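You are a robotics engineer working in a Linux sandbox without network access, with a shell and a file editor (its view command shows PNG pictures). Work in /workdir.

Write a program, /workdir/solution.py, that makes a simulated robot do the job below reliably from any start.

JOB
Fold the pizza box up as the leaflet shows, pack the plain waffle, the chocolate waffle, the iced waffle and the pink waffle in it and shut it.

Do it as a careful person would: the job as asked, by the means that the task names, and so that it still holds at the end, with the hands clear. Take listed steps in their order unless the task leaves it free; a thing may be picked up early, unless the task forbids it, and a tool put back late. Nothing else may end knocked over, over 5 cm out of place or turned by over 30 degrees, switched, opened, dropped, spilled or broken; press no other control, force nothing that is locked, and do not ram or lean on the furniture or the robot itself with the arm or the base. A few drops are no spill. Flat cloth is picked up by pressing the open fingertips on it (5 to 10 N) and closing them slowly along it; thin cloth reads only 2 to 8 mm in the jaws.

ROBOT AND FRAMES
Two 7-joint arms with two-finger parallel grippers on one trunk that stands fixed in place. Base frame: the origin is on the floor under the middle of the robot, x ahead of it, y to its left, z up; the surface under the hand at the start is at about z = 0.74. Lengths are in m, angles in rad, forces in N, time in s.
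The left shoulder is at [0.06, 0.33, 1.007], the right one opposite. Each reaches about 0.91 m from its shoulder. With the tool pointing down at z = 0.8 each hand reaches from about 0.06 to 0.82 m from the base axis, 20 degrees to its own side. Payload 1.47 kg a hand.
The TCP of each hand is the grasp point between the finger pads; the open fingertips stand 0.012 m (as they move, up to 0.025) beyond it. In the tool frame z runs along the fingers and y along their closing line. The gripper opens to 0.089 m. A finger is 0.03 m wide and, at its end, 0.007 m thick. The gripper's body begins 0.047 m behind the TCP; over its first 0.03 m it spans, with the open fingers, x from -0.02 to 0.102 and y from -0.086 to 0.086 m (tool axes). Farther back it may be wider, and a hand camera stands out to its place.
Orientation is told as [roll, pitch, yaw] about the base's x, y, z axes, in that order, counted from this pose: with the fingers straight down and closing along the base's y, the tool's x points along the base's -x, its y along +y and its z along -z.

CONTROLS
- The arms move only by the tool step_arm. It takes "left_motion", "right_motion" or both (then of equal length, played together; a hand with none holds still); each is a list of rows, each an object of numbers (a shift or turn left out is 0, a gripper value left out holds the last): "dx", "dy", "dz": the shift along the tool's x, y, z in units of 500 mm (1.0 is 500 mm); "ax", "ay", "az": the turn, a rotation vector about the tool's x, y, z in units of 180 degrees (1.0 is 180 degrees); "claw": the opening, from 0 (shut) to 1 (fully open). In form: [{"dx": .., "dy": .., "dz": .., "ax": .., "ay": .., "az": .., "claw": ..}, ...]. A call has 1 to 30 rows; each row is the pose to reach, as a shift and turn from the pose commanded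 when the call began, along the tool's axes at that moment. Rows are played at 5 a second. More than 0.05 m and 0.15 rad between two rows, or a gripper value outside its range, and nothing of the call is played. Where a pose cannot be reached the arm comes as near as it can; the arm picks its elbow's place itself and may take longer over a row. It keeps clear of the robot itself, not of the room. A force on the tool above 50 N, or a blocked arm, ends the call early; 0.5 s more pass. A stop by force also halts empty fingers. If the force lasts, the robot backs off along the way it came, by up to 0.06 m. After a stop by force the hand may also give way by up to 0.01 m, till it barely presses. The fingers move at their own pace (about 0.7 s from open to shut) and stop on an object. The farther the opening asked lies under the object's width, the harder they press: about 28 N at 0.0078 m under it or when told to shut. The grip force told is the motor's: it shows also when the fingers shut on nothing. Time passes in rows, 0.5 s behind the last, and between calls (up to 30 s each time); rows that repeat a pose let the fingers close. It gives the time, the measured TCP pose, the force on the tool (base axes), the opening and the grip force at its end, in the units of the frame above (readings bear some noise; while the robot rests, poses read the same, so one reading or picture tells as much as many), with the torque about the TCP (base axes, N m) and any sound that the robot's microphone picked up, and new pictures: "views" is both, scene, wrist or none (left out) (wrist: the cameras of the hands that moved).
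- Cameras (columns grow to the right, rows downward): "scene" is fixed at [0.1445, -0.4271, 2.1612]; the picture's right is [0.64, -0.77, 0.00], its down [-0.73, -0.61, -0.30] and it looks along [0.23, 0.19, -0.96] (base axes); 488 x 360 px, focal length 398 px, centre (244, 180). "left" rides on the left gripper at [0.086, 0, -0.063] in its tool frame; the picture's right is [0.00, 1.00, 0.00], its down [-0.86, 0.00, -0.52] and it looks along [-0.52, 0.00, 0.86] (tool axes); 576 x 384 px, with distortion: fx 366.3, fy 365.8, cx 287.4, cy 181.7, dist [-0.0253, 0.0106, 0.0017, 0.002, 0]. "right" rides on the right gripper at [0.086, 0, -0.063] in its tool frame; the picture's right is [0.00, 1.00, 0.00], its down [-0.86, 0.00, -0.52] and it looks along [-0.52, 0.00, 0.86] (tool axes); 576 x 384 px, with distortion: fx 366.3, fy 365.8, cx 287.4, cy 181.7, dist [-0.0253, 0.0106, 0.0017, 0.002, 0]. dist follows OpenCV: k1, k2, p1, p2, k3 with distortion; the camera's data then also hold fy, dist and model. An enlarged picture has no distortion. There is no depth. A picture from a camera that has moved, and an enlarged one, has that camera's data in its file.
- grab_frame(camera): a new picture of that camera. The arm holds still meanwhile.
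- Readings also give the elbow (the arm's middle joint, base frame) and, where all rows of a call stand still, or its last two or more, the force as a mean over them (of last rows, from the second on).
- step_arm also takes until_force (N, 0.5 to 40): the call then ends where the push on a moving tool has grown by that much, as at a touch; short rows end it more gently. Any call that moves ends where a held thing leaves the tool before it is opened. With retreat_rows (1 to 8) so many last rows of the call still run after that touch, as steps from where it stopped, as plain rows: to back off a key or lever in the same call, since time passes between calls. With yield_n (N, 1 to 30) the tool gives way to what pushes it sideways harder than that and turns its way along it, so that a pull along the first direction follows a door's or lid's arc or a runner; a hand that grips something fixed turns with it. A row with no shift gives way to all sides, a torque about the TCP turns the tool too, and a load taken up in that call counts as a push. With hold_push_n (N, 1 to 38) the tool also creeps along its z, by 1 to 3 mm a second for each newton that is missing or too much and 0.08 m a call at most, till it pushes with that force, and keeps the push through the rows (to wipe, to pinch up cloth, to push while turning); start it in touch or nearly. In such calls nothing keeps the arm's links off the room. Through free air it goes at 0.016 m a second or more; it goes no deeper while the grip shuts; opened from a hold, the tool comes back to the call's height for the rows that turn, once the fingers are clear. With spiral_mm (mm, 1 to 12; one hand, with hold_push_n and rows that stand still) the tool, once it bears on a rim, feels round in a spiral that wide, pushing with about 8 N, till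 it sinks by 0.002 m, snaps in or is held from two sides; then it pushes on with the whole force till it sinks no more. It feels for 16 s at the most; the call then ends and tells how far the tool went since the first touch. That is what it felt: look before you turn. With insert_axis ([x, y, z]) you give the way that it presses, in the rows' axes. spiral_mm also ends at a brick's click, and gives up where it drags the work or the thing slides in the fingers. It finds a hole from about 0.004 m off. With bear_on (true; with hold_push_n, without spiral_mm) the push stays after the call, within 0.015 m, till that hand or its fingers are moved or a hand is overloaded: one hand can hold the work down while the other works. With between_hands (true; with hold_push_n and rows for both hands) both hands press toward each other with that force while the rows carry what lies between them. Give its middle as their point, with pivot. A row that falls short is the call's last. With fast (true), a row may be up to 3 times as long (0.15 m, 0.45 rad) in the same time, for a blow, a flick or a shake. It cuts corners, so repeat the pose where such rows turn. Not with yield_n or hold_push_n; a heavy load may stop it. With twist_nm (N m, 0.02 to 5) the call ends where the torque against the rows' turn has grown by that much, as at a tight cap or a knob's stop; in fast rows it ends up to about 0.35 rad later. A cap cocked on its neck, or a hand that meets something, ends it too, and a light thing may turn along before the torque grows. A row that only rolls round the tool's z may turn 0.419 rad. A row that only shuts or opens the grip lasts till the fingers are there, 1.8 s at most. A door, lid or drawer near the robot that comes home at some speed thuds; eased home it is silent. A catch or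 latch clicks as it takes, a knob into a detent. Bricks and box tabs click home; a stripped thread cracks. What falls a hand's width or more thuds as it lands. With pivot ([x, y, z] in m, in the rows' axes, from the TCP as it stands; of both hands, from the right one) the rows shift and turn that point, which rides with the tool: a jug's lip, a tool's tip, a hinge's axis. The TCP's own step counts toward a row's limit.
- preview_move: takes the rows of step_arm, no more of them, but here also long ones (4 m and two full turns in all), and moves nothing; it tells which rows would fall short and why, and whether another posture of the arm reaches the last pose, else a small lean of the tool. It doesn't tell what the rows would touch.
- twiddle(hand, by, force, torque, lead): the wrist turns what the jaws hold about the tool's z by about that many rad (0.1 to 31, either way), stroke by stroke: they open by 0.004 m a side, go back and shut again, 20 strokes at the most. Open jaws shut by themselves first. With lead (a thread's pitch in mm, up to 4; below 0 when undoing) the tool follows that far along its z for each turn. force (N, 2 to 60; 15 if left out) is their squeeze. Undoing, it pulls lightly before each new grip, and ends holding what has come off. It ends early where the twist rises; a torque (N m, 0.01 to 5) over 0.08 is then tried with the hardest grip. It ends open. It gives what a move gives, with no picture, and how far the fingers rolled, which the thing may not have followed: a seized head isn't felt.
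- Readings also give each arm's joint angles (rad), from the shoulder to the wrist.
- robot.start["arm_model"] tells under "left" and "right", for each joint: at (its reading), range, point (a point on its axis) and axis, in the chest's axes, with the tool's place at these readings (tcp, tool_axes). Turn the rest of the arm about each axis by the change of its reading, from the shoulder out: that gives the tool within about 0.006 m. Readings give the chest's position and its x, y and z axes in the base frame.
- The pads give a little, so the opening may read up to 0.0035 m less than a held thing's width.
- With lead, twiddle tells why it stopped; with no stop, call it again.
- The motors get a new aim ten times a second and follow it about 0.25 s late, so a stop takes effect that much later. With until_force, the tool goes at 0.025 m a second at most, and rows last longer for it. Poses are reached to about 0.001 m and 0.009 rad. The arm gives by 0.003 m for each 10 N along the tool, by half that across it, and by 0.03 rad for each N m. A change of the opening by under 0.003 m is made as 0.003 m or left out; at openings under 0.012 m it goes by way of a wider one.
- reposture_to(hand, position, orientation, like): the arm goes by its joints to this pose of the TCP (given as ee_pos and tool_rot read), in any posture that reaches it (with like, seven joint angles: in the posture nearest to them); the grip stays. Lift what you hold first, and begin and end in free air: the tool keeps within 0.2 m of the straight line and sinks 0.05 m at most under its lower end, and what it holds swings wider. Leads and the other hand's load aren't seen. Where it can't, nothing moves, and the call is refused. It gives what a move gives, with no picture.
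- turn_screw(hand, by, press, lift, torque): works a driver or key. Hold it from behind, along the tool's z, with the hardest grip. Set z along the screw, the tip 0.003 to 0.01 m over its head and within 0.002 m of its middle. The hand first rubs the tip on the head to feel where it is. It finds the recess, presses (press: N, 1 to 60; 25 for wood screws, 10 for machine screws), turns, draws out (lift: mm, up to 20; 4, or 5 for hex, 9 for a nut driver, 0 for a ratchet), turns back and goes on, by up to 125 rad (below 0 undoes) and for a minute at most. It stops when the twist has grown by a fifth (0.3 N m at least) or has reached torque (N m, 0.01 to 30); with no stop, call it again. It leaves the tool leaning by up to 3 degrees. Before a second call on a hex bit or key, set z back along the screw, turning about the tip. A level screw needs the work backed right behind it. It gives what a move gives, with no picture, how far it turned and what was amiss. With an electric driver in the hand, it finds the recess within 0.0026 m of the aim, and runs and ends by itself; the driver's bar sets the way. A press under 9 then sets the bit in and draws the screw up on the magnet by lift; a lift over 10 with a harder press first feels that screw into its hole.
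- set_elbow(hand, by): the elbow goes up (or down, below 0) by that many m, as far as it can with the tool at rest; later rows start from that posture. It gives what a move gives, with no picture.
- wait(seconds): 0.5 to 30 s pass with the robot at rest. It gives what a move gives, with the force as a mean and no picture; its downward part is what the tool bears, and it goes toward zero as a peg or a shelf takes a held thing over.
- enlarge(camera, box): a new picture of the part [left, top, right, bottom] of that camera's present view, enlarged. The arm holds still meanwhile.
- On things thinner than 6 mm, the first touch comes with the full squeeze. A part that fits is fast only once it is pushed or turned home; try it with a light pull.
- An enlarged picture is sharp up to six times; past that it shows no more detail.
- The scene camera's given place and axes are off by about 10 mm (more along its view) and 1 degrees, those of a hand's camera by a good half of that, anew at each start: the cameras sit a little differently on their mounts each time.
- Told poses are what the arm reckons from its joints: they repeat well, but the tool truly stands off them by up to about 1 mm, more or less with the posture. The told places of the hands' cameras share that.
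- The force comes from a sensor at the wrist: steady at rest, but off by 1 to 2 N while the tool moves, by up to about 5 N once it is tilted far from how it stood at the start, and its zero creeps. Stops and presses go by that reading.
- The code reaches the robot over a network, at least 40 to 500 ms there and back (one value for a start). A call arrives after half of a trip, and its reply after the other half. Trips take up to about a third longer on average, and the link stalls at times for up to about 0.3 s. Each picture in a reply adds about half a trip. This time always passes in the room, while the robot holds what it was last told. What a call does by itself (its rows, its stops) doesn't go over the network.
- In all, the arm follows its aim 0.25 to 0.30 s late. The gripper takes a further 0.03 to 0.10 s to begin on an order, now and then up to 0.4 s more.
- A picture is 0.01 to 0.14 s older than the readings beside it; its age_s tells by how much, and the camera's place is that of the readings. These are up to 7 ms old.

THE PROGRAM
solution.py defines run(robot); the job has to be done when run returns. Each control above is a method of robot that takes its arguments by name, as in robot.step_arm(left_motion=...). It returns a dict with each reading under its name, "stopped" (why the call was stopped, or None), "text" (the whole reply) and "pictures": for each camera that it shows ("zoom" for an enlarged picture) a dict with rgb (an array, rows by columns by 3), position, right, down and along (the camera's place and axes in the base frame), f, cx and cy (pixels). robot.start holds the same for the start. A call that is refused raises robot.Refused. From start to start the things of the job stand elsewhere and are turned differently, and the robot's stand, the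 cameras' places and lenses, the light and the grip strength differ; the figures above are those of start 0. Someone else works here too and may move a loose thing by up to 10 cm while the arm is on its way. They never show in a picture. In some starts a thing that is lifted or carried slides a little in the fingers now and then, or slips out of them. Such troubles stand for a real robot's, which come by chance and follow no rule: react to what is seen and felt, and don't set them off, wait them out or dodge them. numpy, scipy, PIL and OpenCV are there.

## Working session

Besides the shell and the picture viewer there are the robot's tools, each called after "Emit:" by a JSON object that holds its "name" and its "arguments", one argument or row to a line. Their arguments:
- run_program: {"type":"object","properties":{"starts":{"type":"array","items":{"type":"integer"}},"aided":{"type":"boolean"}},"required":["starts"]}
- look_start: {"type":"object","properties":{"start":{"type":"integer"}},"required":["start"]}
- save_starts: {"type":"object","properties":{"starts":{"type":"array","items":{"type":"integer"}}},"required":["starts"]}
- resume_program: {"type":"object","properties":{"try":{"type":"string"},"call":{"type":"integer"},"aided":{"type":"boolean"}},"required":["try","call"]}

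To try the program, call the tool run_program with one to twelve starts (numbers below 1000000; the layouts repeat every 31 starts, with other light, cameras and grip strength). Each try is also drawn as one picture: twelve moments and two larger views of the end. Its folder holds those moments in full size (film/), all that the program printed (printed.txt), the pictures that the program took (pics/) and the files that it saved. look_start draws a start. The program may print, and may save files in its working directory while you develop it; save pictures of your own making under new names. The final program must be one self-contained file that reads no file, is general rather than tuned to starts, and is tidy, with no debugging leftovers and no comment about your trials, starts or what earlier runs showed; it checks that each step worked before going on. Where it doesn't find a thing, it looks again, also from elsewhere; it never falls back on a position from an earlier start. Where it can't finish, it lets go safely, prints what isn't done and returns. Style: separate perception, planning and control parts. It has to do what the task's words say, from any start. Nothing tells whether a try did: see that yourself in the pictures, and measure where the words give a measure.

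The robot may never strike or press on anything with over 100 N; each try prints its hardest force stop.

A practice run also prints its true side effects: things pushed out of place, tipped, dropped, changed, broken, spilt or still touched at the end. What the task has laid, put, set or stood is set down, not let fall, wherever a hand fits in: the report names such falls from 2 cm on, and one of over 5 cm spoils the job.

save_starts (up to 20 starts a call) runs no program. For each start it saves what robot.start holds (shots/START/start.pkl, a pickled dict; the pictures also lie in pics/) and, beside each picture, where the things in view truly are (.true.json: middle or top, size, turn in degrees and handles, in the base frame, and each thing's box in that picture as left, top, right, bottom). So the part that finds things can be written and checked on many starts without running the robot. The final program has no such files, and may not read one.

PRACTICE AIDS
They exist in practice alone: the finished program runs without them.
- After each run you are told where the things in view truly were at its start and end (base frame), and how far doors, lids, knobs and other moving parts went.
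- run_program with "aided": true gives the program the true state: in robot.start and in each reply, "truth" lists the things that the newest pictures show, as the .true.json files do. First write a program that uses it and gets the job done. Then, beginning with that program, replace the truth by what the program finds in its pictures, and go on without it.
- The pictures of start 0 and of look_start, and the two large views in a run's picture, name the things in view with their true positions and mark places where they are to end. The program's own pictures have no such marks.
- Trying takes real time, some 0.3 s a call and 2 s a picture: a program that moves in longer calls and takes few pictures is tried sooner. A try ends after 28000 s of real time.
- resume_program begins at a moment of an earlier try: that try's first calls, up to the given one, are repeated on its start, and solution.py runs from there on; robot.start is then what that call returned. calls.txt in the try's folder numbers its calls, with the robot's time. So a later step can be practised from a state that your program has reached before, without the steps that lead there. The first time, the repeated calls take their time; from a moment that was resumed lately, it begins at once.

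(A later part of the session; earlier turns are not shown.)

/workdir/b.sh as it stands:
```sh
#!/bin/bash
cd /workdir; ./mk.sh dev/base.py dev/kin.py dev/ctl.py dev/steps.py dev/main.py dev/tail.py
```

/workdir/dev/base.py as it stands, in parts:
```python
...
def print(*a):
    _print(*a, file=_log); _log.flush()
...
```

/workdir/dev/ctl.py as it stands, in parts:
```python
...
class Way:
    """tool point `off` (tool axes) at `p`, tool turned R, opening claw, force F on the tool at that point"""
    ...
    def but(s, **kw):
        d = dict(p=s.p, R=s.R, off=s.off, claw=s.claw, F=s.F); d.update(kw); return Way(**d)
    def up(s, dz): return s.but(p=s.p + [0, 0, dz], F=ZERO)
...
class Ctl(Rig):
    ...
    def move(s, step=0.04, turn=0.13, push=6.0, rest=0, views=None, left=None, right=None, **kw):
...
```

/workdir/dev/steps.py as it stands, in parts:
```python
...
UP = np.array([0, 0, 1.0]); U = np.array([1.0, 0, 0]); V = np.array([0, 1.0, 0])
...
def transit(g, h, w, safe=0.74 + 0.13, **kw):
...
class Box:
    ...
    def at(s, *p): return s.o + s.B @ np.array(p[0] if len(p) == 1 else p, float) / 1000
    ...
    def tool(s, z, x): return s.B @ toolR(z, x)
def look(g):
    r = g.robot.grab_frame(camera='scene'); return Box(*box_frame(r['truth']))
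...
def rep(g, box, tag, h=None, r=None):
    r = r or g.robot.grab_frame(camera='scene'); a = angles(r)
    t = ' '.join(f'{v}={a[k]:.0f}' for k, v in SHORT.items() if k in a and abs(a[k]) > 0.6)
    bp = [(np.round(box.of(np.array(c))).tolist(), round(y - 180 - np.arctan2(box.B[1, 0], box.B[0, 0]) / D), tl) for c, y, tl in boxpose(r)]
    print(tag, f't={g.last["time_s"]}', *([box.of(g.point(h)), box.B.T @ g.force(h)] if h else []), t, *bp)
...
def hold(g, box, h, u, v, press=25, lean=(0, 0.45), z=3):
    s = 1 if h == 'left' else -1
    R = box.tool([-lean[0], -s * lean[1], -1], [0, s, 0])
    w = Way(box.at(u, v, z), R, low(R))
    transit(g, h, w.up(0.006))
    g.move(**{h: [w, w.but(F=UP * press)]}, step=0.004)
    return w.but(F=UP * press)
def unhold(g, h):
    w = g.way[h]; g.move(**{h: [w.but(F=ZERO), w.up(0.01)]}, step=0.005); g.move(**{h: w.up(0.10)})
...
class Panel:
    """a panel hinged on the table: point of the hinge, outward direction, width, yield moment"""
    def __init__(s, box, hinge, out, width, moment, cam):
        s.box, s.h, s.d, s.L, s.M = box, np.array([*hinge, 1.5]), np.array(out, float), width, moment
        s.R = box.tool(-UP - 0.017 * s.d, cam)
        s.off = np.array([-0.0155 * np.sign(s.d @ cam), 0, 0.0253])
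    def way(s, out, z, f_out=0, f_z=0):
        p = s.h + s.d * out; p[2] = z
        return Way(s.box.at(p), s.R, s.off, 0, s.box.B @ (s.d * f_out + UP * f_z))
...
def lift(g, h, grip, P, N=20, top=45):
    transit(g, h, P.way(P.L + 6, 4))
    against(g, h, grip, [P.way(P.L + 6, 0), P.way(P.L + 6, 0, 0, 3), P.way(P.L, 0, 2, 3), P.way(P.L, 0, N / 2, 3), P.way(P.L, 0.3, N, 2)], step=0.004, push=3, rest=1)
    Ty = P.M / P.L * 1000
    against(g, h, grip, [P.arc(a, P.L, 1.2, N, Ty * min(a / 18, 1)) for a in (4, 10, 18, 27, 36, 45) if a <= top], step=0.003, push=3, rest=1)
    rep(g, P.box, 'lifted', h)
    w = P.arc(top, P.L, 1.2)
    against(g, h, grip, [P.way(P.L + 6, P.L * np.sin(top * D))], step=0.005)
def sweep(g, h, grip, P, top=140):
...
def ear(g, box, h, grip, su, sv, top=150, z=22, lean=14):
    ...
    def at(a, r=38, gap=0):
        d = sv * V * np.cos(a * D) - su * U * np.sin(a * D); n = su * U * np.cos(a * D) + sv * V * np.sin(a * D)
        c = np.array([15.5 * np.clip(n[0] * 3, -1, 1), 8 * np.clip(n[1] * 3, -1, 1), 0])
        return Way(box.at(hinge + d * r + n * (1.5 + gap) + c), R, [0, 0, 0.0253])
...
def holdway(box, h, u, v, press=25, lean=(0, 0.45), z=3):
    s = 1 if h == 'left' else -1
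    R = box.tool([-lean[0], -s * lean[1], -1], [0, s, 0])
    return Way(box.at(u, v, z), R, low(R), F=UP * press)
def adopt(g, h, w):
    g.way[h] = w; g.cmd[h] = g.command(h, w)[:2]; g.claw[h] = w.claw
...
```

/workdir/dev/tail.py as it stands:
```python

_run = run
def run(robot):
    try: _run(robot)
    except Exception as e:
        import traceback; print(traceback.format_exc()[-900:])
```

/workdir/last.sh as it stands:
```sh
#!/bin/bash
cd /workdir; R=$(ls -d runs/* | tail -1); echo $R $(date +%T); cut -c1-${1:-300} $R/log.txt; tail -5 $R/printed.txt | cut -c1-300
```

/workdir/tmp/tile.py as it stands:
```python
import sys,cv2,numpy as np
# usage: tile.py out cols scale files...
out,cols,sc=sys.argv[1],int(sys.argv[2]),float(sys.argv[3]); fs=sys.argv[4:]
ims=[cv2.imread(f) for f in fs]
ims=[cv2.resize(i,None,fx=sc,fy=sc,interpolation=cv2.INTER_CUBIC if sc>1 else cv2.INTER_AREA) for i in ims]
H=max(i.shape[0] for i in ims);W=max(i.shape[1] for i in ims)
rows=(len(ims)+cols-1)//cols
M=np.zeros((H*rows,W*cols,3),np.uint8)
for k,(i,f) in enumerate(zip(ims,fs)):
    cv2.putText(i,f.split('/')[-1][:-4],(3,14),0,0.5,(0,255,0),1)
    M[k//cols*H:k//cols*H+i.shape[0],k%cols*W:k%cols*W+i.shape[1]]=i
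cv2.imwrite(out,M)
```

```bash
cd /workdir && tail -3 runs/039_start21/calls.txt; cat > dev/main.py <<'E'

def run(robot):
    g = Ctl(robot); box = Box([0.502, -0.110, 0.74], np.eye(3))
    g.move(left=g.way['left'].but(p=g.way['left'].p + [0, 0.03, 0.02]))
    g.move(right=g.way['right'].up(0.1)); rep(g, box, 'free')
    W = lambda z, F: Way(box.at(0, 101, z), box.tool(-UP, -V), [0, 0, 0.0253], 0, UP * F)
    g.move(left=W(60, 0))
    for F in (0, 5, 10, 15, 20, 26, 32):
        r = g.move(left=W(51.5, F), step=0.003, rest=1); rep(g, box, f'top {F}', 'left')
    print(r['text']); print(list(r.keys()))
    g.move(left=[W(52, 0), W(100, 0)], step=0.01); rep(g, box, 'off')
E
./b.sh
```

```text
93 193.4 s step_arm
94 193.6 s grab_frame
95 198.7 s step_arm
```

Emit:
{"name": "resume_program", "arguments": {
  "try": "039_start21",
  "call": 95,
  "aided": true
}}

```text
start 21: the program ran to its end; ended at 218 s after 20 calls; force stops 0; side effects: none; picture: runs/040_start21/film.png
truly, at the start (base frame, m): pizza box middle [0.503, -0.113, 0.741], turned 180.0 degrees; plain waffle middle [0.554, 0.261, 0.757], turned 6.0 degrees; pizza box inside top [0.503, -0.115, 0.743], turned 180.0 degrees; chocolate waffle middle [0.466, 0.256, 0.757], turned 1.0 degrees; iced waffle middle [0.547, 0.386, 0.757], turned -1.0 degrees; pink waffle middle [0.459, 0.381, 0.757], turned 5.0 degrees; pizza box right front ear middle [0.378, 0.02, 0.741], turned to -0.0 degrees (shut 90.0, open 0.0); waffle board middle [0.506, 0.321, 0.744], turned 3.0 degrees; pizza box right side middle [0.378, -0.113, 0.741], turned to 0.0 degrees (shut 90.0, open 0.0); pizza box front wall middle [0.503, 0.018, 0.741], turned to -0.0 degrees (shut 90.0, open 0.0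); pizza box wall top middle [0.503, 0.045, 0.741], turned to 0.0 degrees (shut 90.0, open 0.0); pizza box inner wall middle [0.503, 0.072, 0.741], turned to 0.0 degrees (shut 90.0, open 0.0); pizza box right back ear middle [0.378, -0.243, 0.741], turned to 0.0 degrees (shut 90.0, open 0.0); pizza box back wall middle [0.503, -0.244, 0.741], turned to -0.0 degrees (shut 90.0, open 0.0); pizza box left front ear middle [0.629, 0.02, 0.741], turned to -0.0 degrees (shut 90.0, open 0.0); pizza box left side middle [0.629, -0.113, 0.741], turned to 0.0 degrees (shut 90.0, open 0.0)
truly, at the end (base frame, m): pizza box middle [0.503, -0.101, 0.742], turned 180.0 degrees; plain waffle middle [0.554, 0.261, 0.757], turned 6.0 degrees; pizza box inside top [0.503, -0.103, 0.743], turned 180.0 degrees; chocolate waffle middle [0.466, 0.256, 0.757], turned 1.0 degrees; iced waffle middle [0.547, 0.386, 0.757], turned -1.0 degrees; pink waffle middle [0.459, 0.381, 0.757], turned 5.0 degrees; pizza box wall top middle [0.503, 0.003, 0.789], turned to 94.9 degrees (shut 90.0, open 0.0); pizza box inner wall middle [0.503, -0.001, 0.765], turned to 84.3 degrees (shut 90.0, open 0.0); pizza box front wall middle [0.503, 0.006, 0.766], turned to 89.4 degrees (shut 90.0, open 0.0); pizza box right front ear middle [0.431, 0.003, 0.766], turned to 89.6 degrees (shut 90.0, open 0.0); pizza box left front ear middle [0.575, 0.002, 0.766], turned to 89.6 degrees (shut 90.0, open 0.0); pizza box back wall middle [0.502, -0.232, 0.742], turned to -0.2 degrees (shut 90.0, open 0.0); pizza box right side middle [0.401, -0.101, 0.766], turned to 89.9 degrees (shut 90.0, open 0.0); pizza box left side middle [0.604, -0.101, 0.766], turned to 89.9 degrees (shut 90.0, open 0.0); pizza box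 right back ear middle [0.383, -0.224, 0.766], turned to -41.1 degrees (shut 90.0, open 0.0); pizza box left back ear middle [0.621, -0.225, 0.766], turned to -41.1 degrees (shut 90.0, open 0.0)
truly, parts that move: pizza box right front ear turns from 90 (shut) to 0 (open) degrees: -0 at the start, -0 to 96.2 on the way, 89.6 at the end; pizza box right side turns from 90 (shut) to 0 (open) degrees: 0 at the start, 0 to 90 on the way, 89.9 at the end; pizza box front wall turns from 90 (shut) to 0 (open) degrees: -0 at the start, -0.1 to 90.8 on the way, 89.4 at the end; pizza box wall top turns from 90 (shut) to 0 (open) degrees: 0 at the start, 0 to 96.6 on the way, 94.9 at the end; pizza box inner wall turns from 90 (shut) to 0 (open) degrees: 0 at the start, 0 to 108.2 on the way, 84.3 at the end; pizza box right back ear turns from 90 (shut) to 0 (open) degrees: 0 at the start, -41.2 to 0 on the way, -41.1 at the end; pizza box back wall turns from 90 (shut) to 0 (open) degrees: -0 at the start, -0.2 to 0.1 on the way, -0.2 at the end; pizza box left front ear turns from 90 (shut) to 0 (open) degrees: -0 at the start, -0 to 96.1 on the way, 89.6 at the end
```

```bash
cd /workdir && ./last.sh 420
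```

```text
runs/040_start21 22:59:31
free t=201.2 LS=90 RS=90 LF=90 RF=90 LB=-41 RB=-41 FW=90 WT=78 IW=101 ([1.0, 9.0, 1.0], 0, 0)
  note: ['heard: click, click']
top 0 t=204.6 [-3.4 97.2 51.3] [-0.4 -0.3  4.8] LS=90 RS=90 LF=90 RF=90 LB=-41 RB=-41 FW=90 WT=80 IW=98 ([1.0, 9.0, 2.0], 0, 0)
top 5 t=206.1 [-3.4 97.2 51.1] [-1.3  0.1  9.3] LS=90 RS=90 LF=90 RF=90 LB=-41 RB=-41 FW=90 WT=80 IW=98 ([1.0, 9.0, 2.0], 0, 0)
top 10 t=207.7 [-3.3 97.1 50.8] [ 0.6 -0.4 12.5] LS=90 RS=90 LF=90 RF=90 LB=-41 RB=-41 FW=90 WT=82 IW=97 ([1.0, 9.0, 2.0], 0, 0)
top 15 t=209.2 [-3.3 97.2 50.3] [-1.5  0.  18.7] LS=90 RS=90 LF=90 RF=90 LB=-41 RB=-41 FW=89 WT=87 IW=92 ([1.0, 9.0, 2.0], 0, 0)
top 20 t=210.8 [-3.3 97.1 50. ] [ 0.1 -0.6 22.6] LS=90 RS=90 LF=90 RF=90 LB=-41 RB=-41 FW=89 WT=90 IW=89 ([1.0, 9.0, 2.0], 0, 0)
top 26 t=212.4 [-3.2 96.9 49.6] [-1.7 -0.5 28.5] LS=90 RS=90 LF=90 RF=90 LB=-41 RB=-41 FW=90 WT=95 IW=84 ([1.0, 9.0, 2.0], 0, 0)
top 32 t=213.9 [-3.3 96.9 49.6] [ 0.  -1.4 32.7] LS=90 RS=90 LF=90 RF=90 LB=-41 RB=-41 FW=90 WT=95 IW=84 ([1.0, 9.0, 2.0], 0, 0)
time_s: 213.9
left_ee_pos: [0.4989, -0.0129, 0.8149]
left_tool_rot: [0.007, 0.009, 1.562]
left_ft_force: [0.0, -1.4, 32.7]
left_ft_torque: [0.38, -0.05, 0.02]
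left_opening: 0.0
left_grasp_force: 21.9
left_joint angles: [1.107, 0.536, -0.503, 1.85, 0.349, 0.843, -1.152]
left_elbow: [0.1668, 0.1721, 1.2361]
right_ee_pos: [0.5017, -0.1718, 0.872]
right_tool_rot: [0.007, -0.457, 1.576]
right_ft_force: [0.1, -0.2, -0.1]
right_ft_torque: [0.04, 0.01, 0.01]
right_opening: 0.0
right_grasp_force: 22.9
right_joint angles: [0.232, 0.103, -0.052, 2.262, 0.653, 0.813, 1.279]
right_elbow: [0.1411, -0.314, 1.2929]
left joints allow a turn about the tool's z of: [2.793, -4.712]
chest position: [-0.0005, -0.0001, 1.0071]
chest axes: [[1.0, 0.0, 0.0005], [0.0, 1.0, 0.0], [-0.0005, 0.0, 1.0]]
stops so far: 1
['stopped', 'text', 'time_s', 'left_ee_pos', 'left_tool_rot', 'left_ft_force', 'left_ft_torque', 'left_opening', 'left_grasp_force', 'left_joint angles', 'left_elbow', 'right_ee_pos', 'right_tool_rot', 'right_ft_force', 'right_ft_torque', 'right_opening', 'right_grasp_force', 'right_joint angles', 'right_elbow', "left joints allow a turn about the tool's z of", 'chest position', 'chest axes', 'stops so far', 'truth',
off t=217.4 LS=90 RS=90 LF=90 RF=90 LB=-41 RB=-41 FW=89 WT=95 IW=84 ([1.0, 9.0, 2.0], 0, 0)
```

```bash
cd /workdir && for r in runs/00[1-6]*; do echo $r $(ls $r/pics | grep png | tr '\n' ' '); done
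```

```text
runs/002_start1 000_left.png 000_right.png 000_scene.png
runs/004_start9 000_left.png 000_right.png 000_scene.png 001_zoom.png 002_zoom.png 003_zoom.png 004_zoom.png 005_zoom.png 006_zoom.png 007_zoom.png 008_zoom.png
runs/005_start21 000_left.png 000_right.png 000_scene.png 001_left.png 001_right.png 002_left.png 002_right.png 003_left.png 003_right.png 006_left.png 006_scene.png 008_left.png 009_zoom.png 010_right.png 013_left.png 014_zoom.png 015_right.png 017_left.png 018_zoom.png 019_right.png 022_left.png 023_zoom.png 025_left.png 026_zoom.png 029_left.png 030_zoom.png 032_left.png 033_zoom.png 036_left.png 037_zoom.png
runs/006_start21 000_left.png 000_right.png 000_scene.png 004_left.png 004_right.png 004_scene.png 014_right.png 014_scene.png
```

```bash
cd /workdir && python tmp/tile.py tmp/a.png 3 0.9 runs/004_start9/pics/00[1-8]_zoom.png
```

```text
(no output)
```

View /workdir/tmp/a.png

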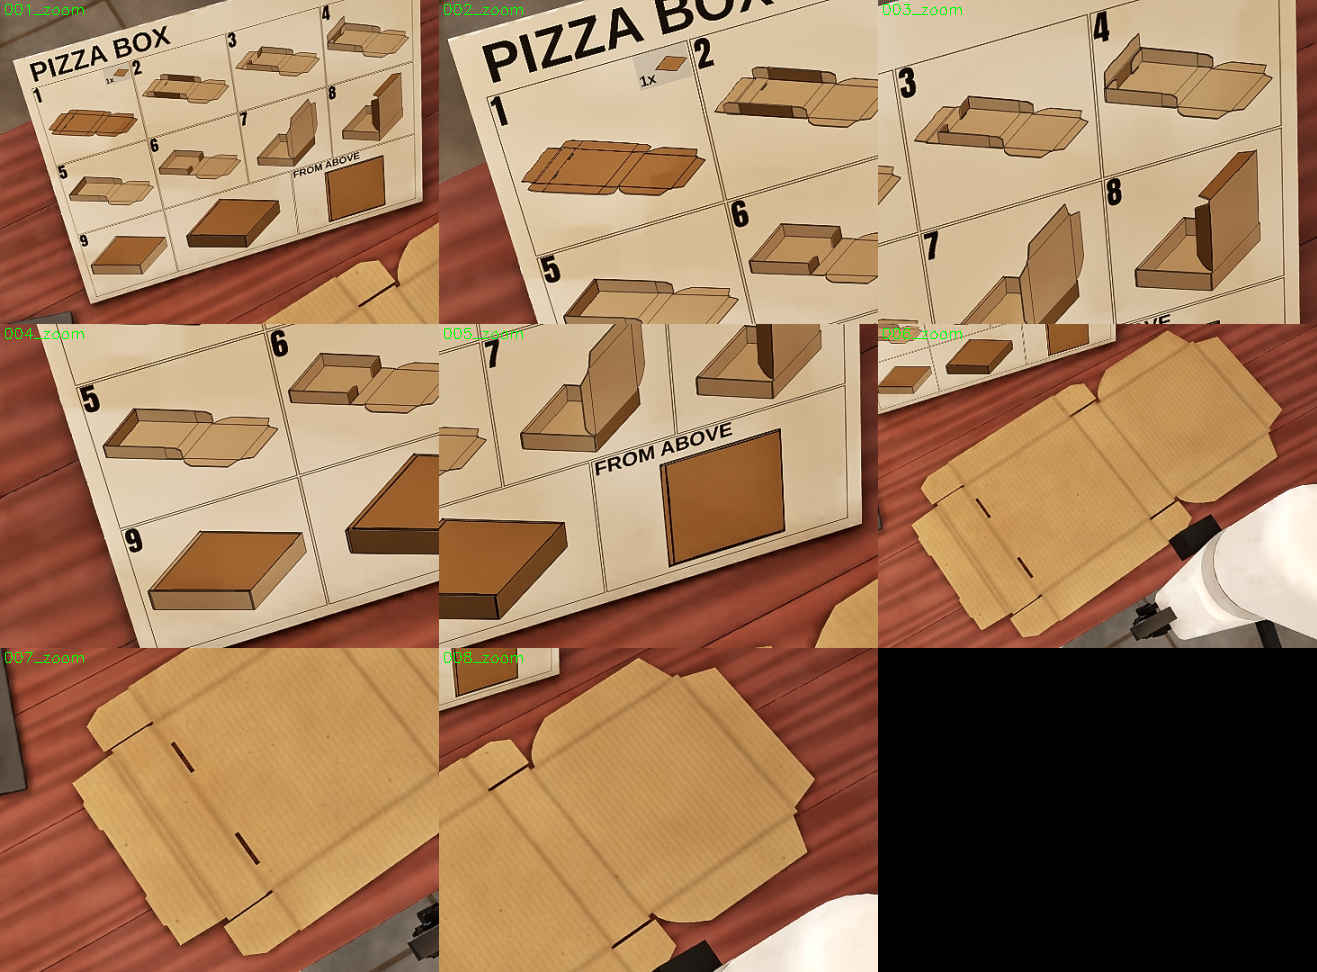

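```bash
cd /workdir && python - <<'E'
import json,glob,numpy as np
from collections import defaultdict
acc=defaultdict(list)
for s in range(31):
    f=glob.glob(f'shots/{s}/pics/*scene*.true.json')[0]
    t=json.load(open(f)); t=t['things'] if isinstance(t,dict) and 'things' in t else t
    b=[x for x in t if x['name']=='pizza box']
    if not b: continue
    b=b[0]; a=np.radians(b['yaw']-180); B=np.array([[np.cos(a),-np.sin(a)],[np.sin(a),np.cos(a)]])
    for x in t:
        if x['name'].startswith('pizza box') and 'centre' in x:
            acc[x['name']].append(np.r_[B.T@(np.array(x['centre'][:2])-b['centre'][:2])*1000, np.array(x.get('size',[0,0,0]))*1000])
    if s==21:
        for x in t:
            if 'lid' in x['name'] or 'waffle' in x['name']: print(x)
for k,v in acc.items(): print(k,len(v),np.round(np.mean(v,0),1),np.round(np.std(v,0),1))
E
cat tmp/ortho.py | head -30
```

```text
{'name': 'plain waffle', 'centre': [0.554, 0.261, 0.757], 'size': [0.052, 0.078, 0.019], 'yaw': 6.0, 'tilt': 0, 'foot_top_z': [0.748, 0.767], 'box': [165, 89, 196, 117]}
{'name': 'chocolate waffle', 'centre': [0.466, 0.256, 0.757], 'size': [0.052, 0.078, 0.019], 'yaw': 1.0, 'tilt': 0, 'foot_top_z': [0.748, 0.767], 'box': [149, 113, 181, 142]}
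{'name': 'iced waffle', 'centre': [0.547, 0.386, 0.757], 'size': [0.052, 0.078, 0.019], 'yaw': -1.0, 'tilt': 0, 'foot_top_z': [0.748, 0.767], 'box': [130, 67, 161, 97]}
{'name': 'pink waffle', 'centre': [0.459, 0.381, 0.757], 'size': [0.052, 0.078, 0.019], 'yaw': 5.0, 'tilt': 0, 'foot_top_z': [0.748, 0.767], 'box': [114, 92, 146, 120]}
{'name': 'waffle board', 'centre': [0.506, 0.321, 0.744], 'size': [0.185, 0.27, 0.008], 'yaw': 3.0, 'tilt': 0, 'foot_top_z': [0.74, 0.748], 'box': [109, 59, 210, 154]}
pizza box 31 [  0.   0. 203. 213.   3.] [0. 0. 0. 0. 0.]
pizza box right front ear 30 [-125.5  132.5    0.     0.     0. ] [0.9 0.8 0.  0.  0. ]
pizza box front wall 31 [1.000e-01 1.309e+02 0.000e+00 0.000e+00 0.000e+00] [0.9 0.5 0.  0.  0. ]
pizza box wall top 31 [1.000e-01 1.582e+02 0.000e+00 0.000e+00 0.000e+00] [1.1 0.4 0.  0.  0. ]
pizza box right side 31 [-125.6    0.2    0.     0.     0. ] [0.4 0.8 0.  0.  0. ]
pizza box inner wall 29 [1.000e-01 1.851e+02 0.000e+00 0.000e+00 0.000e+00] [1.1 0.4 0.  0.  0. ]
pizza box left front ear 16 [125.7 132.2   0.    0.    0. ] [0.9 0.8 0.  0.  0. ]
pizza box left side 22 [125.7  -0.    0.    0.    0. ] [0.4 0.8 0.  0.  0. ]
pizza box back wall 29 [  -0.2 -130.7    0.     0.     0. ] [0.7 0.4 0.  0.  0. ]
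pizza box left back ear 8 [ 125.6 -130.1    0.     0.     0. ] [1.2 0.7 0.  0.  0. ]
pizza box right back ear 29 [-125.6 -130.1    0.     0.     0. ] [0.8 0.8 0.  0.  0. ]
pizza box right lid wing 15 [-116.2 -259.4    0.     0.     0. ] [1.4 0.7 0.  0.  0. ]
pizza box lid 9 [ 2.000e-01 -2.562e+02  0.000e+00  0.000e+00  0.000e+00] [1.4 0.4 0.  0.  0. ]
import pickle,json,numpy as np,cv2,sys
def proj(c,P):
    d=P-c['position']; z=d@c['along']; x=d@c['right']/z; y=d@c['down']/z
    if 'dist' in c and c['dist'] is not None:
        k1,k2,p1,p2,k3=c['dist']; r=x*x+y*y; f=1+k1*r+k2*r*r+k3*r**3
        x,y=x*f+2*p1*x*y+p2*(r+2*x*x),y*f+p1*(r+2*y*y)+2*p2*x*y
    return c['f']*x+c['cx'],c.get('fy',c['f'])*y+c['cy']
if __name__=='__main__':
  ims=[]
  for i in range(31):
    s=pickle.load(open(f'shots/{i}/start.pkl','rb')); c=s['pictures']['scene']
    X,Y=np.meshgrid(np.arange(1.15,0.2,-0.004),np.arange(0.6,-0.85,-0.004),indexing='ij')
    u,v=proj(c,np.dstack([X,Y,X*0+0.74]))
    im=cv2.remap(c['rgb'][:,:,::-1].copy(),u.astype('f4'),v.astype('f4'),cv2.INTER_LINEAR)
    for x in (0.4,0.6,0.8,1.0): cv2.line(im,(0,int((1.15-x)/.004)),(400,int((1.15-x)/.004)),(255,255,0),1)
    for y in (-0.4,0,0.4): cv2.line(im,(int((0.6-y)/.004),0),(int((0.6-y)/.004),400),(255,255,0),1)
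    cv2.putText(im,str(i),(5,25),0,0.8,(0,255,0),2); ims.append(im)
  ims+=[ims[0]*0]*4
  cv2.imwrite('tmp/a.png',np.vstack([np.hstack(ims[r*5:r*5+5]) for r in range(7)]))
```

```bash
cd /workdir && tail -1 runs/040_start21/calls.txt; cat >> dev/steps.py <<'E'
def back_ears(g, box):
    transit(g, 'right', Way(box.at(0, -220, 130), box.tool(-UP, U)))
    grip = hold(g, box, 'left', 0, 30, 25, lean=(0, 0.25))
    for su in (1, -1):
        ear(g, box, 'right', grip, su, -1, top=168, lean=3)
    unhold(g, 'left')
def wings(g, box, tops=(166, 166, 166)):
    g.move(right=Way(box.at(100, -380, 160), box.tool(-UP, U)))
    grip = hold(g, box, 'left', 15, -225, 36, lean=(0, 0.45))
    for s, top in zip((1, -1), tops):
        lift(g, 'right', grip, Panel(box, (s * 97.2, -255), s * U, 38, 0.31, U), N=21)
        sweep(g, 'right', grip, Panel(box, (s * 97.2, -305), s * U, 38, 0.31, U), top)
    lift(g, 'right', grip, Panel(box, (15, -357.4), -V, 38, 0.31, -V), N=21)
    sweep(g, 'right', grip, Panel(box, (15, -357.4), -V, 38, 0.31, -V), tops[2])
    g.move(right=g.way['right'].up(0.1)); unhold(g, 'left')
E
cat > dev/main.py <<'E'

def run(robot):
    g = Ctl(robot); box = Box([0.503, -0.101, 0.74], np.eye(3))
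    back_ears(g, box); print('CALL', g.n)
    wings(g, box)
    g.move(left=g.way['left'], views='both')
E
./b.sh
```

```text
115 217.6 s grab_frame
```

Emit:
{"name": "resume_program", "arguments": {
  "try": "040_start21",
  "call": 115,
  "aided": true
}}

```text
start 21: the program ran to its end; ended at 277 s after 24 calls; force stops 0; side effects: none; picture: runs/041_start21/film.png
truly, at the start (base frame, m): pizza box middle [0.503, -0.113, 0.741], turned 180.0 degrees; plain waffle middle [0.554, 0.261, 0.757], turned 6.0 degrees; pizza box inside top [0.503, -0.115, 0.743], turned 180.0 degrees; chocolate waffle middle [0.466, 0.256, 0.757], turned 1.0 degrees; iced waffle middle [0.547, 0.386, 0.757], turned -1.0 degrees; pink waffle middle [0.459, 0.381, 0.757], turned 5.0 degrees; pizza box right front ear middle [0.378, 0.02, 0.741], turned to -0.0 degrees (shut 90.0, open 0.0); waffle board middle [0.506, 0.321, 0.744], turned 3.0 degrees; pizza box right side middle [0.378, -0.113, 0.741], turned to 0.0 degrees (shut 90.0, open 0.0); pizza box front wall middle [0.503, 0.018, 0.741], turned to -0.0 degrees (shut 90.0, open 0.0); pizza box wall top middle [0.503, 0.045, 0.741], turned to 0.0 degrees (shut 90.0, open 0.0); pizza box inner wall middle [0.503, 0.072, 0.741], turned to 0.0 degrees (shut 90.0, open 0.0); pizza box right back ear middle [0.378, -0.243, 0.741], turned to 0.0 degrees (shut 90.0, open 0.0); pizza box back wall middle [0.503, -0.244, 0.741], turned to -0.0 degrees (shut 90.0, open 0.0); pizza box left front ear middle [0.629, 0.02, 0.741], turned to -0.0 degrees (shut 90.0, open 0.0); pizza box left side middle [0.629, -0.113, 0.741], turned to 0.0 degrees (shut 90.0, open 0.0)
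truly, at the end (base frame, m): pizza box middle [0.502, -0.101, 0.742], turned 180.0 degrees; plain waffle middle [0.554, 0.261, 0.757], turned 6.0 degrees; pizza box inside top [0.502, -0.103, 0.743], turned 180.0 degrees; chocolate waffle middle [0.466, 0.256, 0.757], turned 1.0 degrees; iced waffle middle [0.547, 0.386, 0.757], turned -1.0 degrees; pink waffle middle [0.459, 0.381, 0.757], turned 5.0 degrees; pizza box lid middle [0.502, -0.357, 0.742], turned to -0.0 degrees (shut 90.0, open 0.0); pizza box back wall middle [0.502, -0.232, 0.742], turned to 0.0 degrees (shut 90.0, open 0.0); pizza box left lid wing middle [0.618, -0.361, 0.742], turned to 0.0 degrees (shut 90.0, open 0.0); pizza box left back ear middle [0.577, -0.204, 0.765], turned to 91.2 degrees (shut 90.0, open 0.0); pizza box right back ear middle [0.428, -0.204, 0.765], turned to 90.5 degrees (shut 90.0, open 0.0); pizza box lid flap middle [0.501, -0.478, 0.742], turned to 0.0 degrees (shut 90.0, open 0.0); pizza box right lid wing middle [0.386, -0.36, 0.742], turned to 0.0 degrees (shut 90.0, open 0.0); pizza box left side middle [0.604, -0.101, 0.766], turned to 89.9 degrees (shut 90.0, open 0.0); pizza box right side middle [0.401, -0.101, 0.766], turned to 89.9 degrees (shut 90.0, open 0.0); pizza box wall top middle [0.503, 0.003, 0.789], turned to 94.8 degrees (shut 90.0, open 0.0)
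truly, parts that move: pizza box right front ear turns from 90 (shut) to 0 (open) degrees: -0 at the start, -0 to 89.6 on the way, 89.6 at the end; pizza box right side turns from 90 (shut) to 0 (open) degrees: 0 at the start, 0 to 89.9 on the way, 89.9 at the end; pizza box front wall turns from 90 (shut) to 0 (open) degrees: -0 at the start, -0 to 89.6 on the way, 89.4 at the end; pizza box wall top turns from 90 (shut) to 0 (open) degrees: 0 at the start, 0 to 94.8 on the way, 94.8 at the end; pizza box inner wall turns from 90 (shut) to 0 (open) degrees: 0 at the start, 0 to 101.8 on the way, 84.3 at the end; pizza box right back ear turns from 90 (shut) to 0 (open) degrees: 0 at the start, -41.2 to 101.1 on the way, 90.5 at the end; pizza box back wall turns from 90 (shut) to 0 (open) degrees: -0 at the start, -0.2 to -0 on the way, 0 at the end; pizza box left front ear turns from 90 (shut) to 0 (open) degrees: -0 at the start, -0 to 89.6 on the way, 89.6 at the end
```

```bash
cd /workdir && ./last.sh 220
```

```text
runs/041_start21 23:05:14
ear 90 t=241.8 [  65.2 -112.8   22.8] [-0.1 -1.   0.1] LS=90 RS=90 LF=90 RF=90 RB=-41 FW=89 IW=84 ([-1.0, 0.0, 1.0], 0, 0)
ear 168.0 t=244.9 [ 77.8 -70.8  23. ] [-0.5 -0.4 -0.1] LS=90 RS=90 LF=90 RF=90 RB=-41 FW=89 IW=84 ([-1.0, 0.0, 1.0], 0, 0)
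ear left t=249.8 [  86.  -130.4  102.6] [0.3 0.2 0.2] LS=90 RS=90 LF=90 RF=90 LB=91 RB=-41 FW=89 IW=84 ([-1.0, 0.0, 1.0], 0, 0)
ear 90 t=259.9 [ -65.  -112.    22.6] [ 0.3 -0.8  0.2] LS=90 RS=90 LF=90 RF=90 LB=91 FW=89 IW=84 ([-1.0, 0.0, 1.0], 0, 0)
ear 168.0 t=263.1 [-78.3 -70.6  22.2] [ 0.4 -0.   0.2] LS=90 RS=90 LF=90 RF=90 LB=91 FW=89 IW=84 ([-1.0, 0.0, 1.0], 0, 0)
ear left t=267.1 [ -86.9 -130.7  102.3] [-0.3  0.   0. ] LS=90 RS=90 LF=90 RF=90 LB=91 FW=89 IW=84 ([-1.0, 0.0, 1.0], 0, 0)
CALL 16
  note: ['left hand out of reach, approached as far as the arm can: row 9 (row 9: the arm is stretched; short by 0.008 m and 0.0 rad)']
Traceback (most recent call last):
  File "solution.py", line 430, in run
    try: _run(robot)
         ~~~~^^^^^^^
  File "solution.py", line 425, in run
    wings(g, box)
    ~~~~~^^^^^^^^
  File "solution.py", line 414, in wings
    grip = hold(g, box, 'left', 15, -225, 36, lean=(0, 0.45))
  File "solution.py", line 261, in hold
    transit(g, h, w.up(0.006))
    ~~~~~~~^^^^^^^^^^^^^^^^^^^
  File "solution.py", line 242, in transit
    return g.move(**{h: ways + [w]}, **kw)
           ~~~~~~^^^^^^^^^^^^^^^^^^^^^^^^^
  File "solution.py", line 211, in move
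    if (r['stopped'] and not kw) or 'out of reach' in r['text']: raise Stop()
                                                                 ^^^^^^^^^^^^
<run_path>.Stop
```

```bash
cd /workdir && tail -9 runs/041_start21/calls.txt; cat > dev/main.py <<'E'

def run(robot):
    g = Ctl(robot); box = Box([0.502, -0.101, 0.74], np.eye(3))
    g.move(right=Way(box.at(100, -380, 160), box.tool(-UP, U)))
    w = hold(g, box, 'left', 0, -40, 10, lean=(0, 0.25))
    g.move(left=w.but(p=w.p + [0, 0.075, 0], F=np.array([0, -3.5, 10])), step=0.01); unhold(g, 'left')
    box = look(g); print(box.o, box.B); print('CALL', g.n)
    wings(g, box)
    g.move(left=g.way['left'], views='both')
E
./b.sh
```

```text
131 263.1 s step_arm
132 263.3 s grab_frame
133 265.8 s step_arm
134 267.1 s step_arm
135 267.4 s grab_frame
136 269.7 s step_arm
137 271.3 s step_arm
138 273.6 s step_arm
139 276.4 s step_arm
```

Emit:
{"name": "resume_program", "arguments": {
  "try": "041_start21",
  "call": 137,
  "aided": true
}}

```text
start 21: the program ran to its end; ended at 321 s after 22 calls; force stops 0; side effects: picnic lid is still touched; picture: runs/042_start21/film.png
truly, at the start (base frame, m): pizza box middle [0.503, -0.113, 0.741], turned 180.0 degrees; plain waffle middle [0.554, 0.261, 0.757], turned 6.0 degrees; pizza box inside top [0.503, -0.115, 0.743], turned 180.0 degrees; chocolate waffle middle [0.466, 0.256, 0.757], turned 1.0 degrees; iced waffle middle [0.547, 0.386, 0.757], turned -1.0 degrees; pink waffle middle [0.459, 0.381, 0.757], turned 5.0 degrees; pizza box right front ear middle [0.378, 0.02, 0.741], turned to -0.0 degrees (shut 90.0, open 0.0); waffle board middle [0.506, 0.321, 0.744], turned 3.0 degrees; pizza box right side middle [0.378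, -0.113, 0.741], turned to 0.0 degrees (shut 90.0, open 0.0); pizza box front wall middle [0.503, 0.018, 0.741], turned to -0.0 degrees (shut 90.0, open 0.0); pizza box wall top middle [0.503, 0.045, 0.741], turned to 0.0 degrees (shut 90.0, open 0.0); pizza box inner wall middle [0.503, 0.072, 0.741], turned to 0.0 degrees (shut 90.0, open 0.0); pizza box right back ear middle [0.378, -0.243, 0.741], turned to 0.0 degrees (shut 90.0, open 0.0); pizza box back wall middle [0.503, -0.244, 0.741], turned to -0.0 degrees (shut 90.0, open 0.0); pizza box left front ear middle [0.629, 0.02, 0.741], turned to -0.0 degrees (shut 90.0, open 0.0); pizza box left side middle [0.629, -0.113, 0.741], turned to 0.0 degrees (shut 90.0, open 0.0)
truly, at the end (base frame, m): pizza box middle [0.503, -0.025, 0.742], turned -180.0 degrees; plain waffle middle [0.554, 0.261, 0.757], turned 6.0 degrees; pizza box inside top [0.503, -0.026, 0.743], turned -180.0 degrees; chocolate waffle middle [0.466, 0.256, 0.757], turned 1.0 degrees; iced waffle middle [0.547, 0.386, 0.757], turned -1.0 degrees; pink waffle middle [0.459, 0.381, 0.757], turned 5.0 degrees; pizza box lid middle [0.503, -0.281, 0.741], turned to 0.0 degrees (shut 90.0, open 0.0); pizza box right lid wing middle [0.387, -0.285, 0.742], turned to 0.2 degrees (shut 90.0, open 0.0); pizza box left lid wing middle [0.598, -0.284, 0.76], turned to 96.4 degrees (shut 90.0, open 0.0); pizza box back wall middle [0.503, -0.155, 0.741], turned to -0.0 degrees (shut 90.0, open 0.0); pizza box lid flap middle [0.504, -0.402, 0.742], turned to 0.1 degrees (shut 90.0, open 0.0); pizza box left side middle [0.604, -0.024, 0.766], turned to 89.9 degrees (shut 90.0, open 0.0); pizza box right side middle [0.401, -0.025, 0.766], turned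 to 89.9 degrees (shut 90.0, open 0.0); pizza box inner wall middle [0.503, 0.075, 0.765], turned to 84.3 degrees (shut 90.0, open 0.0); pizza box wall top middle [0.503, 0.079, 0.789], turned to 94.8 degrees (shut 90.0, open 0.0); pizza box front wall middle [0.503, 0.082, 0.766], turned to 89.4 degrees (shut 90.0, open 0.0)
truly, parts that move: pizza box right front ear turns from 90 (shut) to 0 (open) degrees: -0 at the start, -0 to 89.6 on the way, 89.6 at the end; pizza box right side turns from 90 (shut) to 0 (open) degrees: 0 at the start, 0 to 89.9 on the way, 89.9 at the end; pizza box front wall turns from 90 (shut) to 0 (open) degrees: -0 at the start, -0 to 89.4 on the way, 89.4 at the end; pizza box wall top turns from 90 (shut) to 0 (open) degrees: 0 at the start, 0 to 94.9 on the way, 94.8 at the end; pizza box inner wall turns from 90 (shut) to 0 (open) degrees: 0 at the start, 0 to 84.3 on the way, 84.3 at the end; pizza box right back ear turns from 90 (shut) to 0 (open) degrees: 0 at the start, -41.1 to 169.4 on the way, 90.5 at the end; pizza box back wall turns from 90 (shut) to 0 (open) degrees: -0 at the start, -0.2 to -0 on the way, -0 at the end; pizza box left front ear turns from 90 (shut) to 0 (open) degrees: -0 at the start, -0 to 89.6 on the way, 89.6 at the end
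```

```bash
cd /workdir && ./last.sh 220
```

```text
runs/042_start21 23:13:14
[ 0.5 -0.   0.7] [[ 1. -0. -0.]
 [ 0.  1.  0.]
 [ 0. -0.  1.]]
CALL 6
lifted t=298.7 [ 124.2 -253.9   29.3] [18.7  0.8 11. ] LS=90 RS=90 LB=91 RB=90 IW=84 LW=48 ([0.0, 0.0, 2.0], -360, 0)
swept t=309.0 [  58.2 -304.1    7.1] [-0.1  0.7 27.6] LS=90 RS=90 LB=91 RB=90 IW=84 LW=172 ([0.0, 1.0, 2.0], -360, 0)
left t=312.6 [ 128.3 -303.9   34.5] [-0.1 -0.1  0. ] LS=90 RS=90 LB=91 RB=90 IW=84 LW=96 ([0.0, 1.0, 2.0], -360, 0)
  note: ['stopped in row 12 (left hand): the arm was blocked; the commanded pose is now the measured one']
^^^^^^^^^^^^^^^^^^^^^^^^^^^^^^^^^^^^^^^^^^^^^^^^^^^^
  File "solution.py", line 282, in lift
    against(g, h, grip, [P.way(P.L + 6, 0), P.way(P.L + 6, 0, 0, 3), P.way(P.L, 0, 2, 3), P.way(P.L, 0, N / 2, 3), P.way(P.L, 0.3, N, 2)], step=0.004, push=3, rest=1)
    ~~~~~~~^^^^^^^^^^^^^^^^^^^^^^^^^^^^^^^^^^^^^^^^^^^^^^^^^^^^^^^^^^^^^^^^^^^^^^^^^^^^^^^^^^^^^^^^^^^^^^^^^^^^^^^^^^^^^^^^^^^^^^^^^^^^^^^^^^^^^^^^^^^^^^^^^^^^^^^^^^^
  File "solution.py", line 267, in against
    return g.move(**{h: ways, OTHER[h]: [grip.but(F=grip.F - share * w.F * [1, 1, 0]) for w in ways]}, **kw)
           ~~~~~~^^^^^^^^^^^^^^^^^^^^^^^^^^^^^^^^^^^^^^^^^^^^^^^^^^^^^^^^^^^^^^^^^^^^^^^^^^^^^^^^^^^^^^^^^^^
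  File "solution.py", line 211, in move
    if (r['stopped'] and not kw) or 'out of reach' in r['text']: raise Stop()
                                                                 ^^^^^^^^^^^^
<run_path>.Stop
```

```bash
cd /workdir && grep -n . runs/042_start21/calls.txt | tail -24 | cut -d: -f2 | tr '\n' ';'; python - <<'E'
s=open('dev/steps.py').read()
s=s.replace("s.off = np.array([-0.0155 * np.sign(s.d @ cam), 0, 0.0253])","s.off = -np.round(s.R.T @ box.B @ s.d) * [0.0155, 0.0063, 0] + [0, 0, 0.0253]")
open('dev/steps.py','w').write(s)
E
cat > dev/main.py <<'E'

def run(robot):
    g = Ctl(robot); box = Box([0.503, -0.0245, 0.74], np.eye(3))
    grip = holdway(box, 'left', 15, -225, 36); adopt(g, 'left', grip)
    g.move(right=g.way['right'].up(0.08))
    s = -1
    lift(g, 'right', grip, Panel(box, (s * 97.2, -265), s * U, 38, 0.31, -V), N=21)
    sweep(g, 'right', grip, Panel(box, (s * 97.2, -305), s * U, 38, 0.31, -V), 155)
    lift(g, 'right', grip, Panel(box, (15, -357.4), -V, 39, 0.31, -V), N=21)
    sweep(g, 'right', grip, Panel(box, (15, -357.4), -V, 39, 0.31, -V), 160)
    g.move(right=g.way['right'].up(0.1)); unhold(g, 'left'); rep(g, box, 'end')
    g.move(left=g.way['left'], views='both')
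E
./b.sh
```

```text
136 269.7 s step_arm;137 271.3 s step_arm;138 273.6 s step_arm;139 275.8 s step_arm;140 277.4 s step_arm;141 279.7 s step_arm;142 281.3 s step_arm;143 282.9 s step_arm;144 283.1 s grab_frame;145 284.4 s step_arm;146 287.4 s step_arm;147 289.7 s step_arm;148 292.3 s step_arm;149 295.5 s step_arm;150 298.7 s step_arm;151 298.9 s grab_frame;152 300.8 s step_arm;153 302.4 s step_arm;154 309.0 s step_arm;155 309.2 s grab_frame;156 312.6 s step_arm;157 312.8 s grab_frame;158 317.1 s step_arm;159 320.8 s step_arm;
```

Emit:
{"name": "resume_program", "arguments": {
  "try": "042_start21",
  "call": 157,
  "aided": true
}}

```text
start 21: the program ran to its end; ended at 324 s after 3 calls; force stops 0; side effects: picnic lid is still touched; picture: runs/043_start21/film.png
truly, at the start (base frame, m): pizza box middle [0.503, -0.113, 0.741], turned 180.0 degrees; plain waffle middle [0.554, 0.261, 0.757], turned 6.0 degrees; pizza box inside top [0.503, -0.115, 0.743], turned 180.0 degrees; chocolate waffle middle [0.466, 0.256, 0.757], turned 1.0 degrees; iced waffle middle [0.547, 0.386, 0.757], turned -1.0 degrees; pink waffle middle [0.459, 0.381, 0.757], turned 5.0 degrees; pizza box right front ear middle [0.378, 0.02, 0.741], turned to -0.0 degrees (shut 90.0, open 0.0); waffle board middle [0.506, 0.321, 0.744], turned 3.0 degrees; pizza box right side middle [0.378, -0.113, 0.741], turned to 0.0 degrees (shut 90.0, open 0.0); pizza box front wall middle [0.503, 0.018, 0.741], turned to -0.0 degrees (shut 90.0, open 0.0); pizza box wall top middle [0.503, 0.045, 0.741], turned to 0.0 degrees (shut 90.0, open 0.0); pizza box inner wall middle [0.503, 0.072, 0.741], turned to 0.0 degrees (shut 90.0, open 0.0); pizza box right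 back ear middle [0.378, -0.243, 0.741], turned to 0.0 degrees (shut 90.0, open 0.0); pizza box back wall middle [0.503, -0.244, 0.741], turned to -0.0 degrees (shut 90.0, open 0.0); pizza box left front ear middle [0.629, 0.02, 0.741], turned to -0.0 degrees (shut 90.0, open 0.0); pizza box left side middle [0.629, -0.113, 0.741], turned to 0.0 degrees (shut 90.0, open 0.0)
truly, at the end (base frame, m): pizza box middle [0.503, -0.024, 0.742], turned -180.0 degrees; plain waffle middle [0.554, 0.261, 0.757], turned 6.0 degrees; pizza box inside top [0.503, -0.026, 0.743], turned -180.0 degrees; chocolate waffle middle [0.466, 0.256, 0.757], turned 1.0 degrees; iced waffle middle [0.547, 0.386, 0.757], turned -1.0 degrees; pink waffle middle [0.459, 0.381, 0.757], turned 5.0 degrees; pizza box right lid wing middle [0.389, -0.285, 0.742], turned to 0.1 degrees (shut 90.0, open 0.0); pizza box lid middle [0.505, -0.281, 0.741], turned to 0.0 degrees (shut 90.0, open 0.0); pizza box left lid wing middle [0.6, -0.283, 0.76], turned to 96.4 degrees (shut 90.0, open 0.0); pizza box back wall middle [0.504, -0.155, 0.742], turned to -0.0 degrees (shut 90.0, open 0.0); pizza box left back ear middle [0.578, -0.126, 0.766], turned to 91.2 degrees (shut 90.0, open 0.0); pizza box lid flap middle [0.506, -0.402, 0.742], turned to 0.1 degrees (shut 90.0, open 0.0); pizza box right back ear middle [0.429, -0.128, 0.766], turned to 90.5 degrees (shut 90.0, open 0.0); pizza box left side middle [0.605, -0.024, 0.766], turned to 89.9 degrees (shut 90.0, open 0.0); pizza box right side middle [0.402, -0.025, 0.766], turned to 89.9 degrees (shut 90.0, open 0.0); pizza box inner wall middle [0.502, 0.075, 0.765], turned to 84.3 degrees (shut 90.0, open 0.0)
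truly, parts that move: pizza box right front ear turns from 90 (shut) to 0 (open) degrees: -0 at the start, -0 to -0 on the way, -0 at the end; pizza box right side turns from 90 (shut) to 0 (open) degrees: 0 at the start, 0 to 89.9 on the way, 89.9 at the end; pizza box front wall turns from 90 (shut) to 0 (open) degrees: -0 at the start, -0 to 89.4 on the way, 89.4 at the end; pizza box wall top turns from 90 (shut) to 0 (open) degrees: 0 at the start, 0 to 94.8 on the way, 94.8 at the end; pizza box inner wall turns from 90 (shut) to 0 (open) degrees: 0 at the start, 0 to 84.3 on the way, 84.3 at the end; pizza box right back ear turns from 90 (shut) to 0 (open) degrees: 0 at the start, 0 to 90.5 on the way, 90.5 at the end; pizza box back wall turns from 90 (shut) to 0 (open) degrees: -0 at the start, -0.1 to -0 on the way, -0 at the end; pizza box left front ear turns from 90 (shut) to 0 (open) degrees: -0 at the start, -0 to -0 on the way, -0 at the end
```

```bash
cd /workdir && ./last.sh 220
```

```text
runs/043_start21 23:16:01
  note: ['stopped in row 12 (left hand): the arm was blocked; the commanded pose is now the measured one']
^^^^^^^^^^^^^^^^^^^^^^^^^^^^^^^^^^^^^^^^^^^^^^^^^^^^
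  File "solution.py", line 282, in lift
    against(g, h, grip, [P.way(P.L + 6, 0), P.way(P.L + 6, 0, 0, 3), P.way(P.L, 0, 2, 3), P.way(P.L, 0, N / 2, 3), P.way(P.L, 0.3, N, 2)], step=0.004, push=3, rest=1)
    ~~~~~~~^^^^^^^^^^^^^^^^^^^^^^^^^^^^^^^^^^^^^^^^^^^^^^^^^^^^^^^^^^^^^^^^^^^^^^^^^^^^^^^^^^^^^^^^^^^^^^^^^^^^^^^^^^^^^^^^^^^^^^^^^^^^^^^^^^^^^^^^^^^^^^^^^^^^^^^^^^^
  File "solution.py", line 267, in against
    return g.move(**{h: ways, OTHER[h]: [grip.but(F=grip.F - share * w.F * [1, 1, 0]) for w in ways]}, **kw)
           ~~~~~~^^^^^^^^^^^^^^^^^^^^^^^^^^^^^^^^^^^^^^^^^^^^^^^^^^^^^^^^^^^^^^^^^^^^^^^^^^^^^^^^^^^^^^^^^^^
  File "solution.py", line 211, in move
    if (r['stopped'] and not kw) or 'out of reach' in r['text']: raise Stop()
                                                                 ^^^^^^^^^^^^
<run_path>.Stop
```

```bash
cd /workdir && ls runs/043_start21/film; python tmp/tile.py tmp/a.png 2 1.3 $(ls runs/043_start21/film/*.png | tail -4); python - <<'E'
import pickle,numpy as np
np.set_printoptions(precision=3,suppress=True,linewidth=200)
for r in pickle.load(open('runs/043_start21/rec.pkl','rb')):
    for h in r: print(h,r[h]['q'],r[h]['pose'][0],r[h]['cmd'][0],r[h]['F'])
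E
```

```text
00_270s.png
01_270s.png
02_284s.png
03_284s.png
04_284s.png
05_301s.png
06_301s.png
07_313s.png
08_313s.png
09_313s.png
10_324s.png
11_324s.png
left [1.223, 1.11, -0.644, 1.168, 1.131, 0.892, 1.845] [ 0.516 -0.254  0.771] [ 0.512 -0.244  0.738] [-1.5 -1.  34.2]
right [0.15, 0.492, -0.182, 1.642, 0.099, 1.033, -0.066] [ 0.646 -0.329  0.878] [ 0.646 -0.329  0.879] [-0.1  0.2  0. ]
left [1.223, 1.11, -0.644, 1.168, 1.131, 0.892, 1.845] [ 0.516 -0.254  0.771] [ 0.512 -0.244  0.738] [-1.3 -1.  34. ]
right [0.279, -0.11, -0.157, 2.875, -0.07, 0.354, 1.758] [ 0.356 -0.29   0.769] [ 0.355 -0.29   0.769] [ 0.1 -0.2  0. ]
left [1.222, 1.105, -0.635, 1.168, 1.108, 0.887, 1.852] [ 0.516 -0.254  0.772] [ 0.516 -0.254  0.772] [-0.8  1.6  3.7]
right [0.279, -0.07, -0.154, 2.854, -0.052, 0.342, 1.744] [ 0.361 -0.29   0.763] [ 0.361 -0.29   0.763] [-0.1 -0.1  0.1]
```

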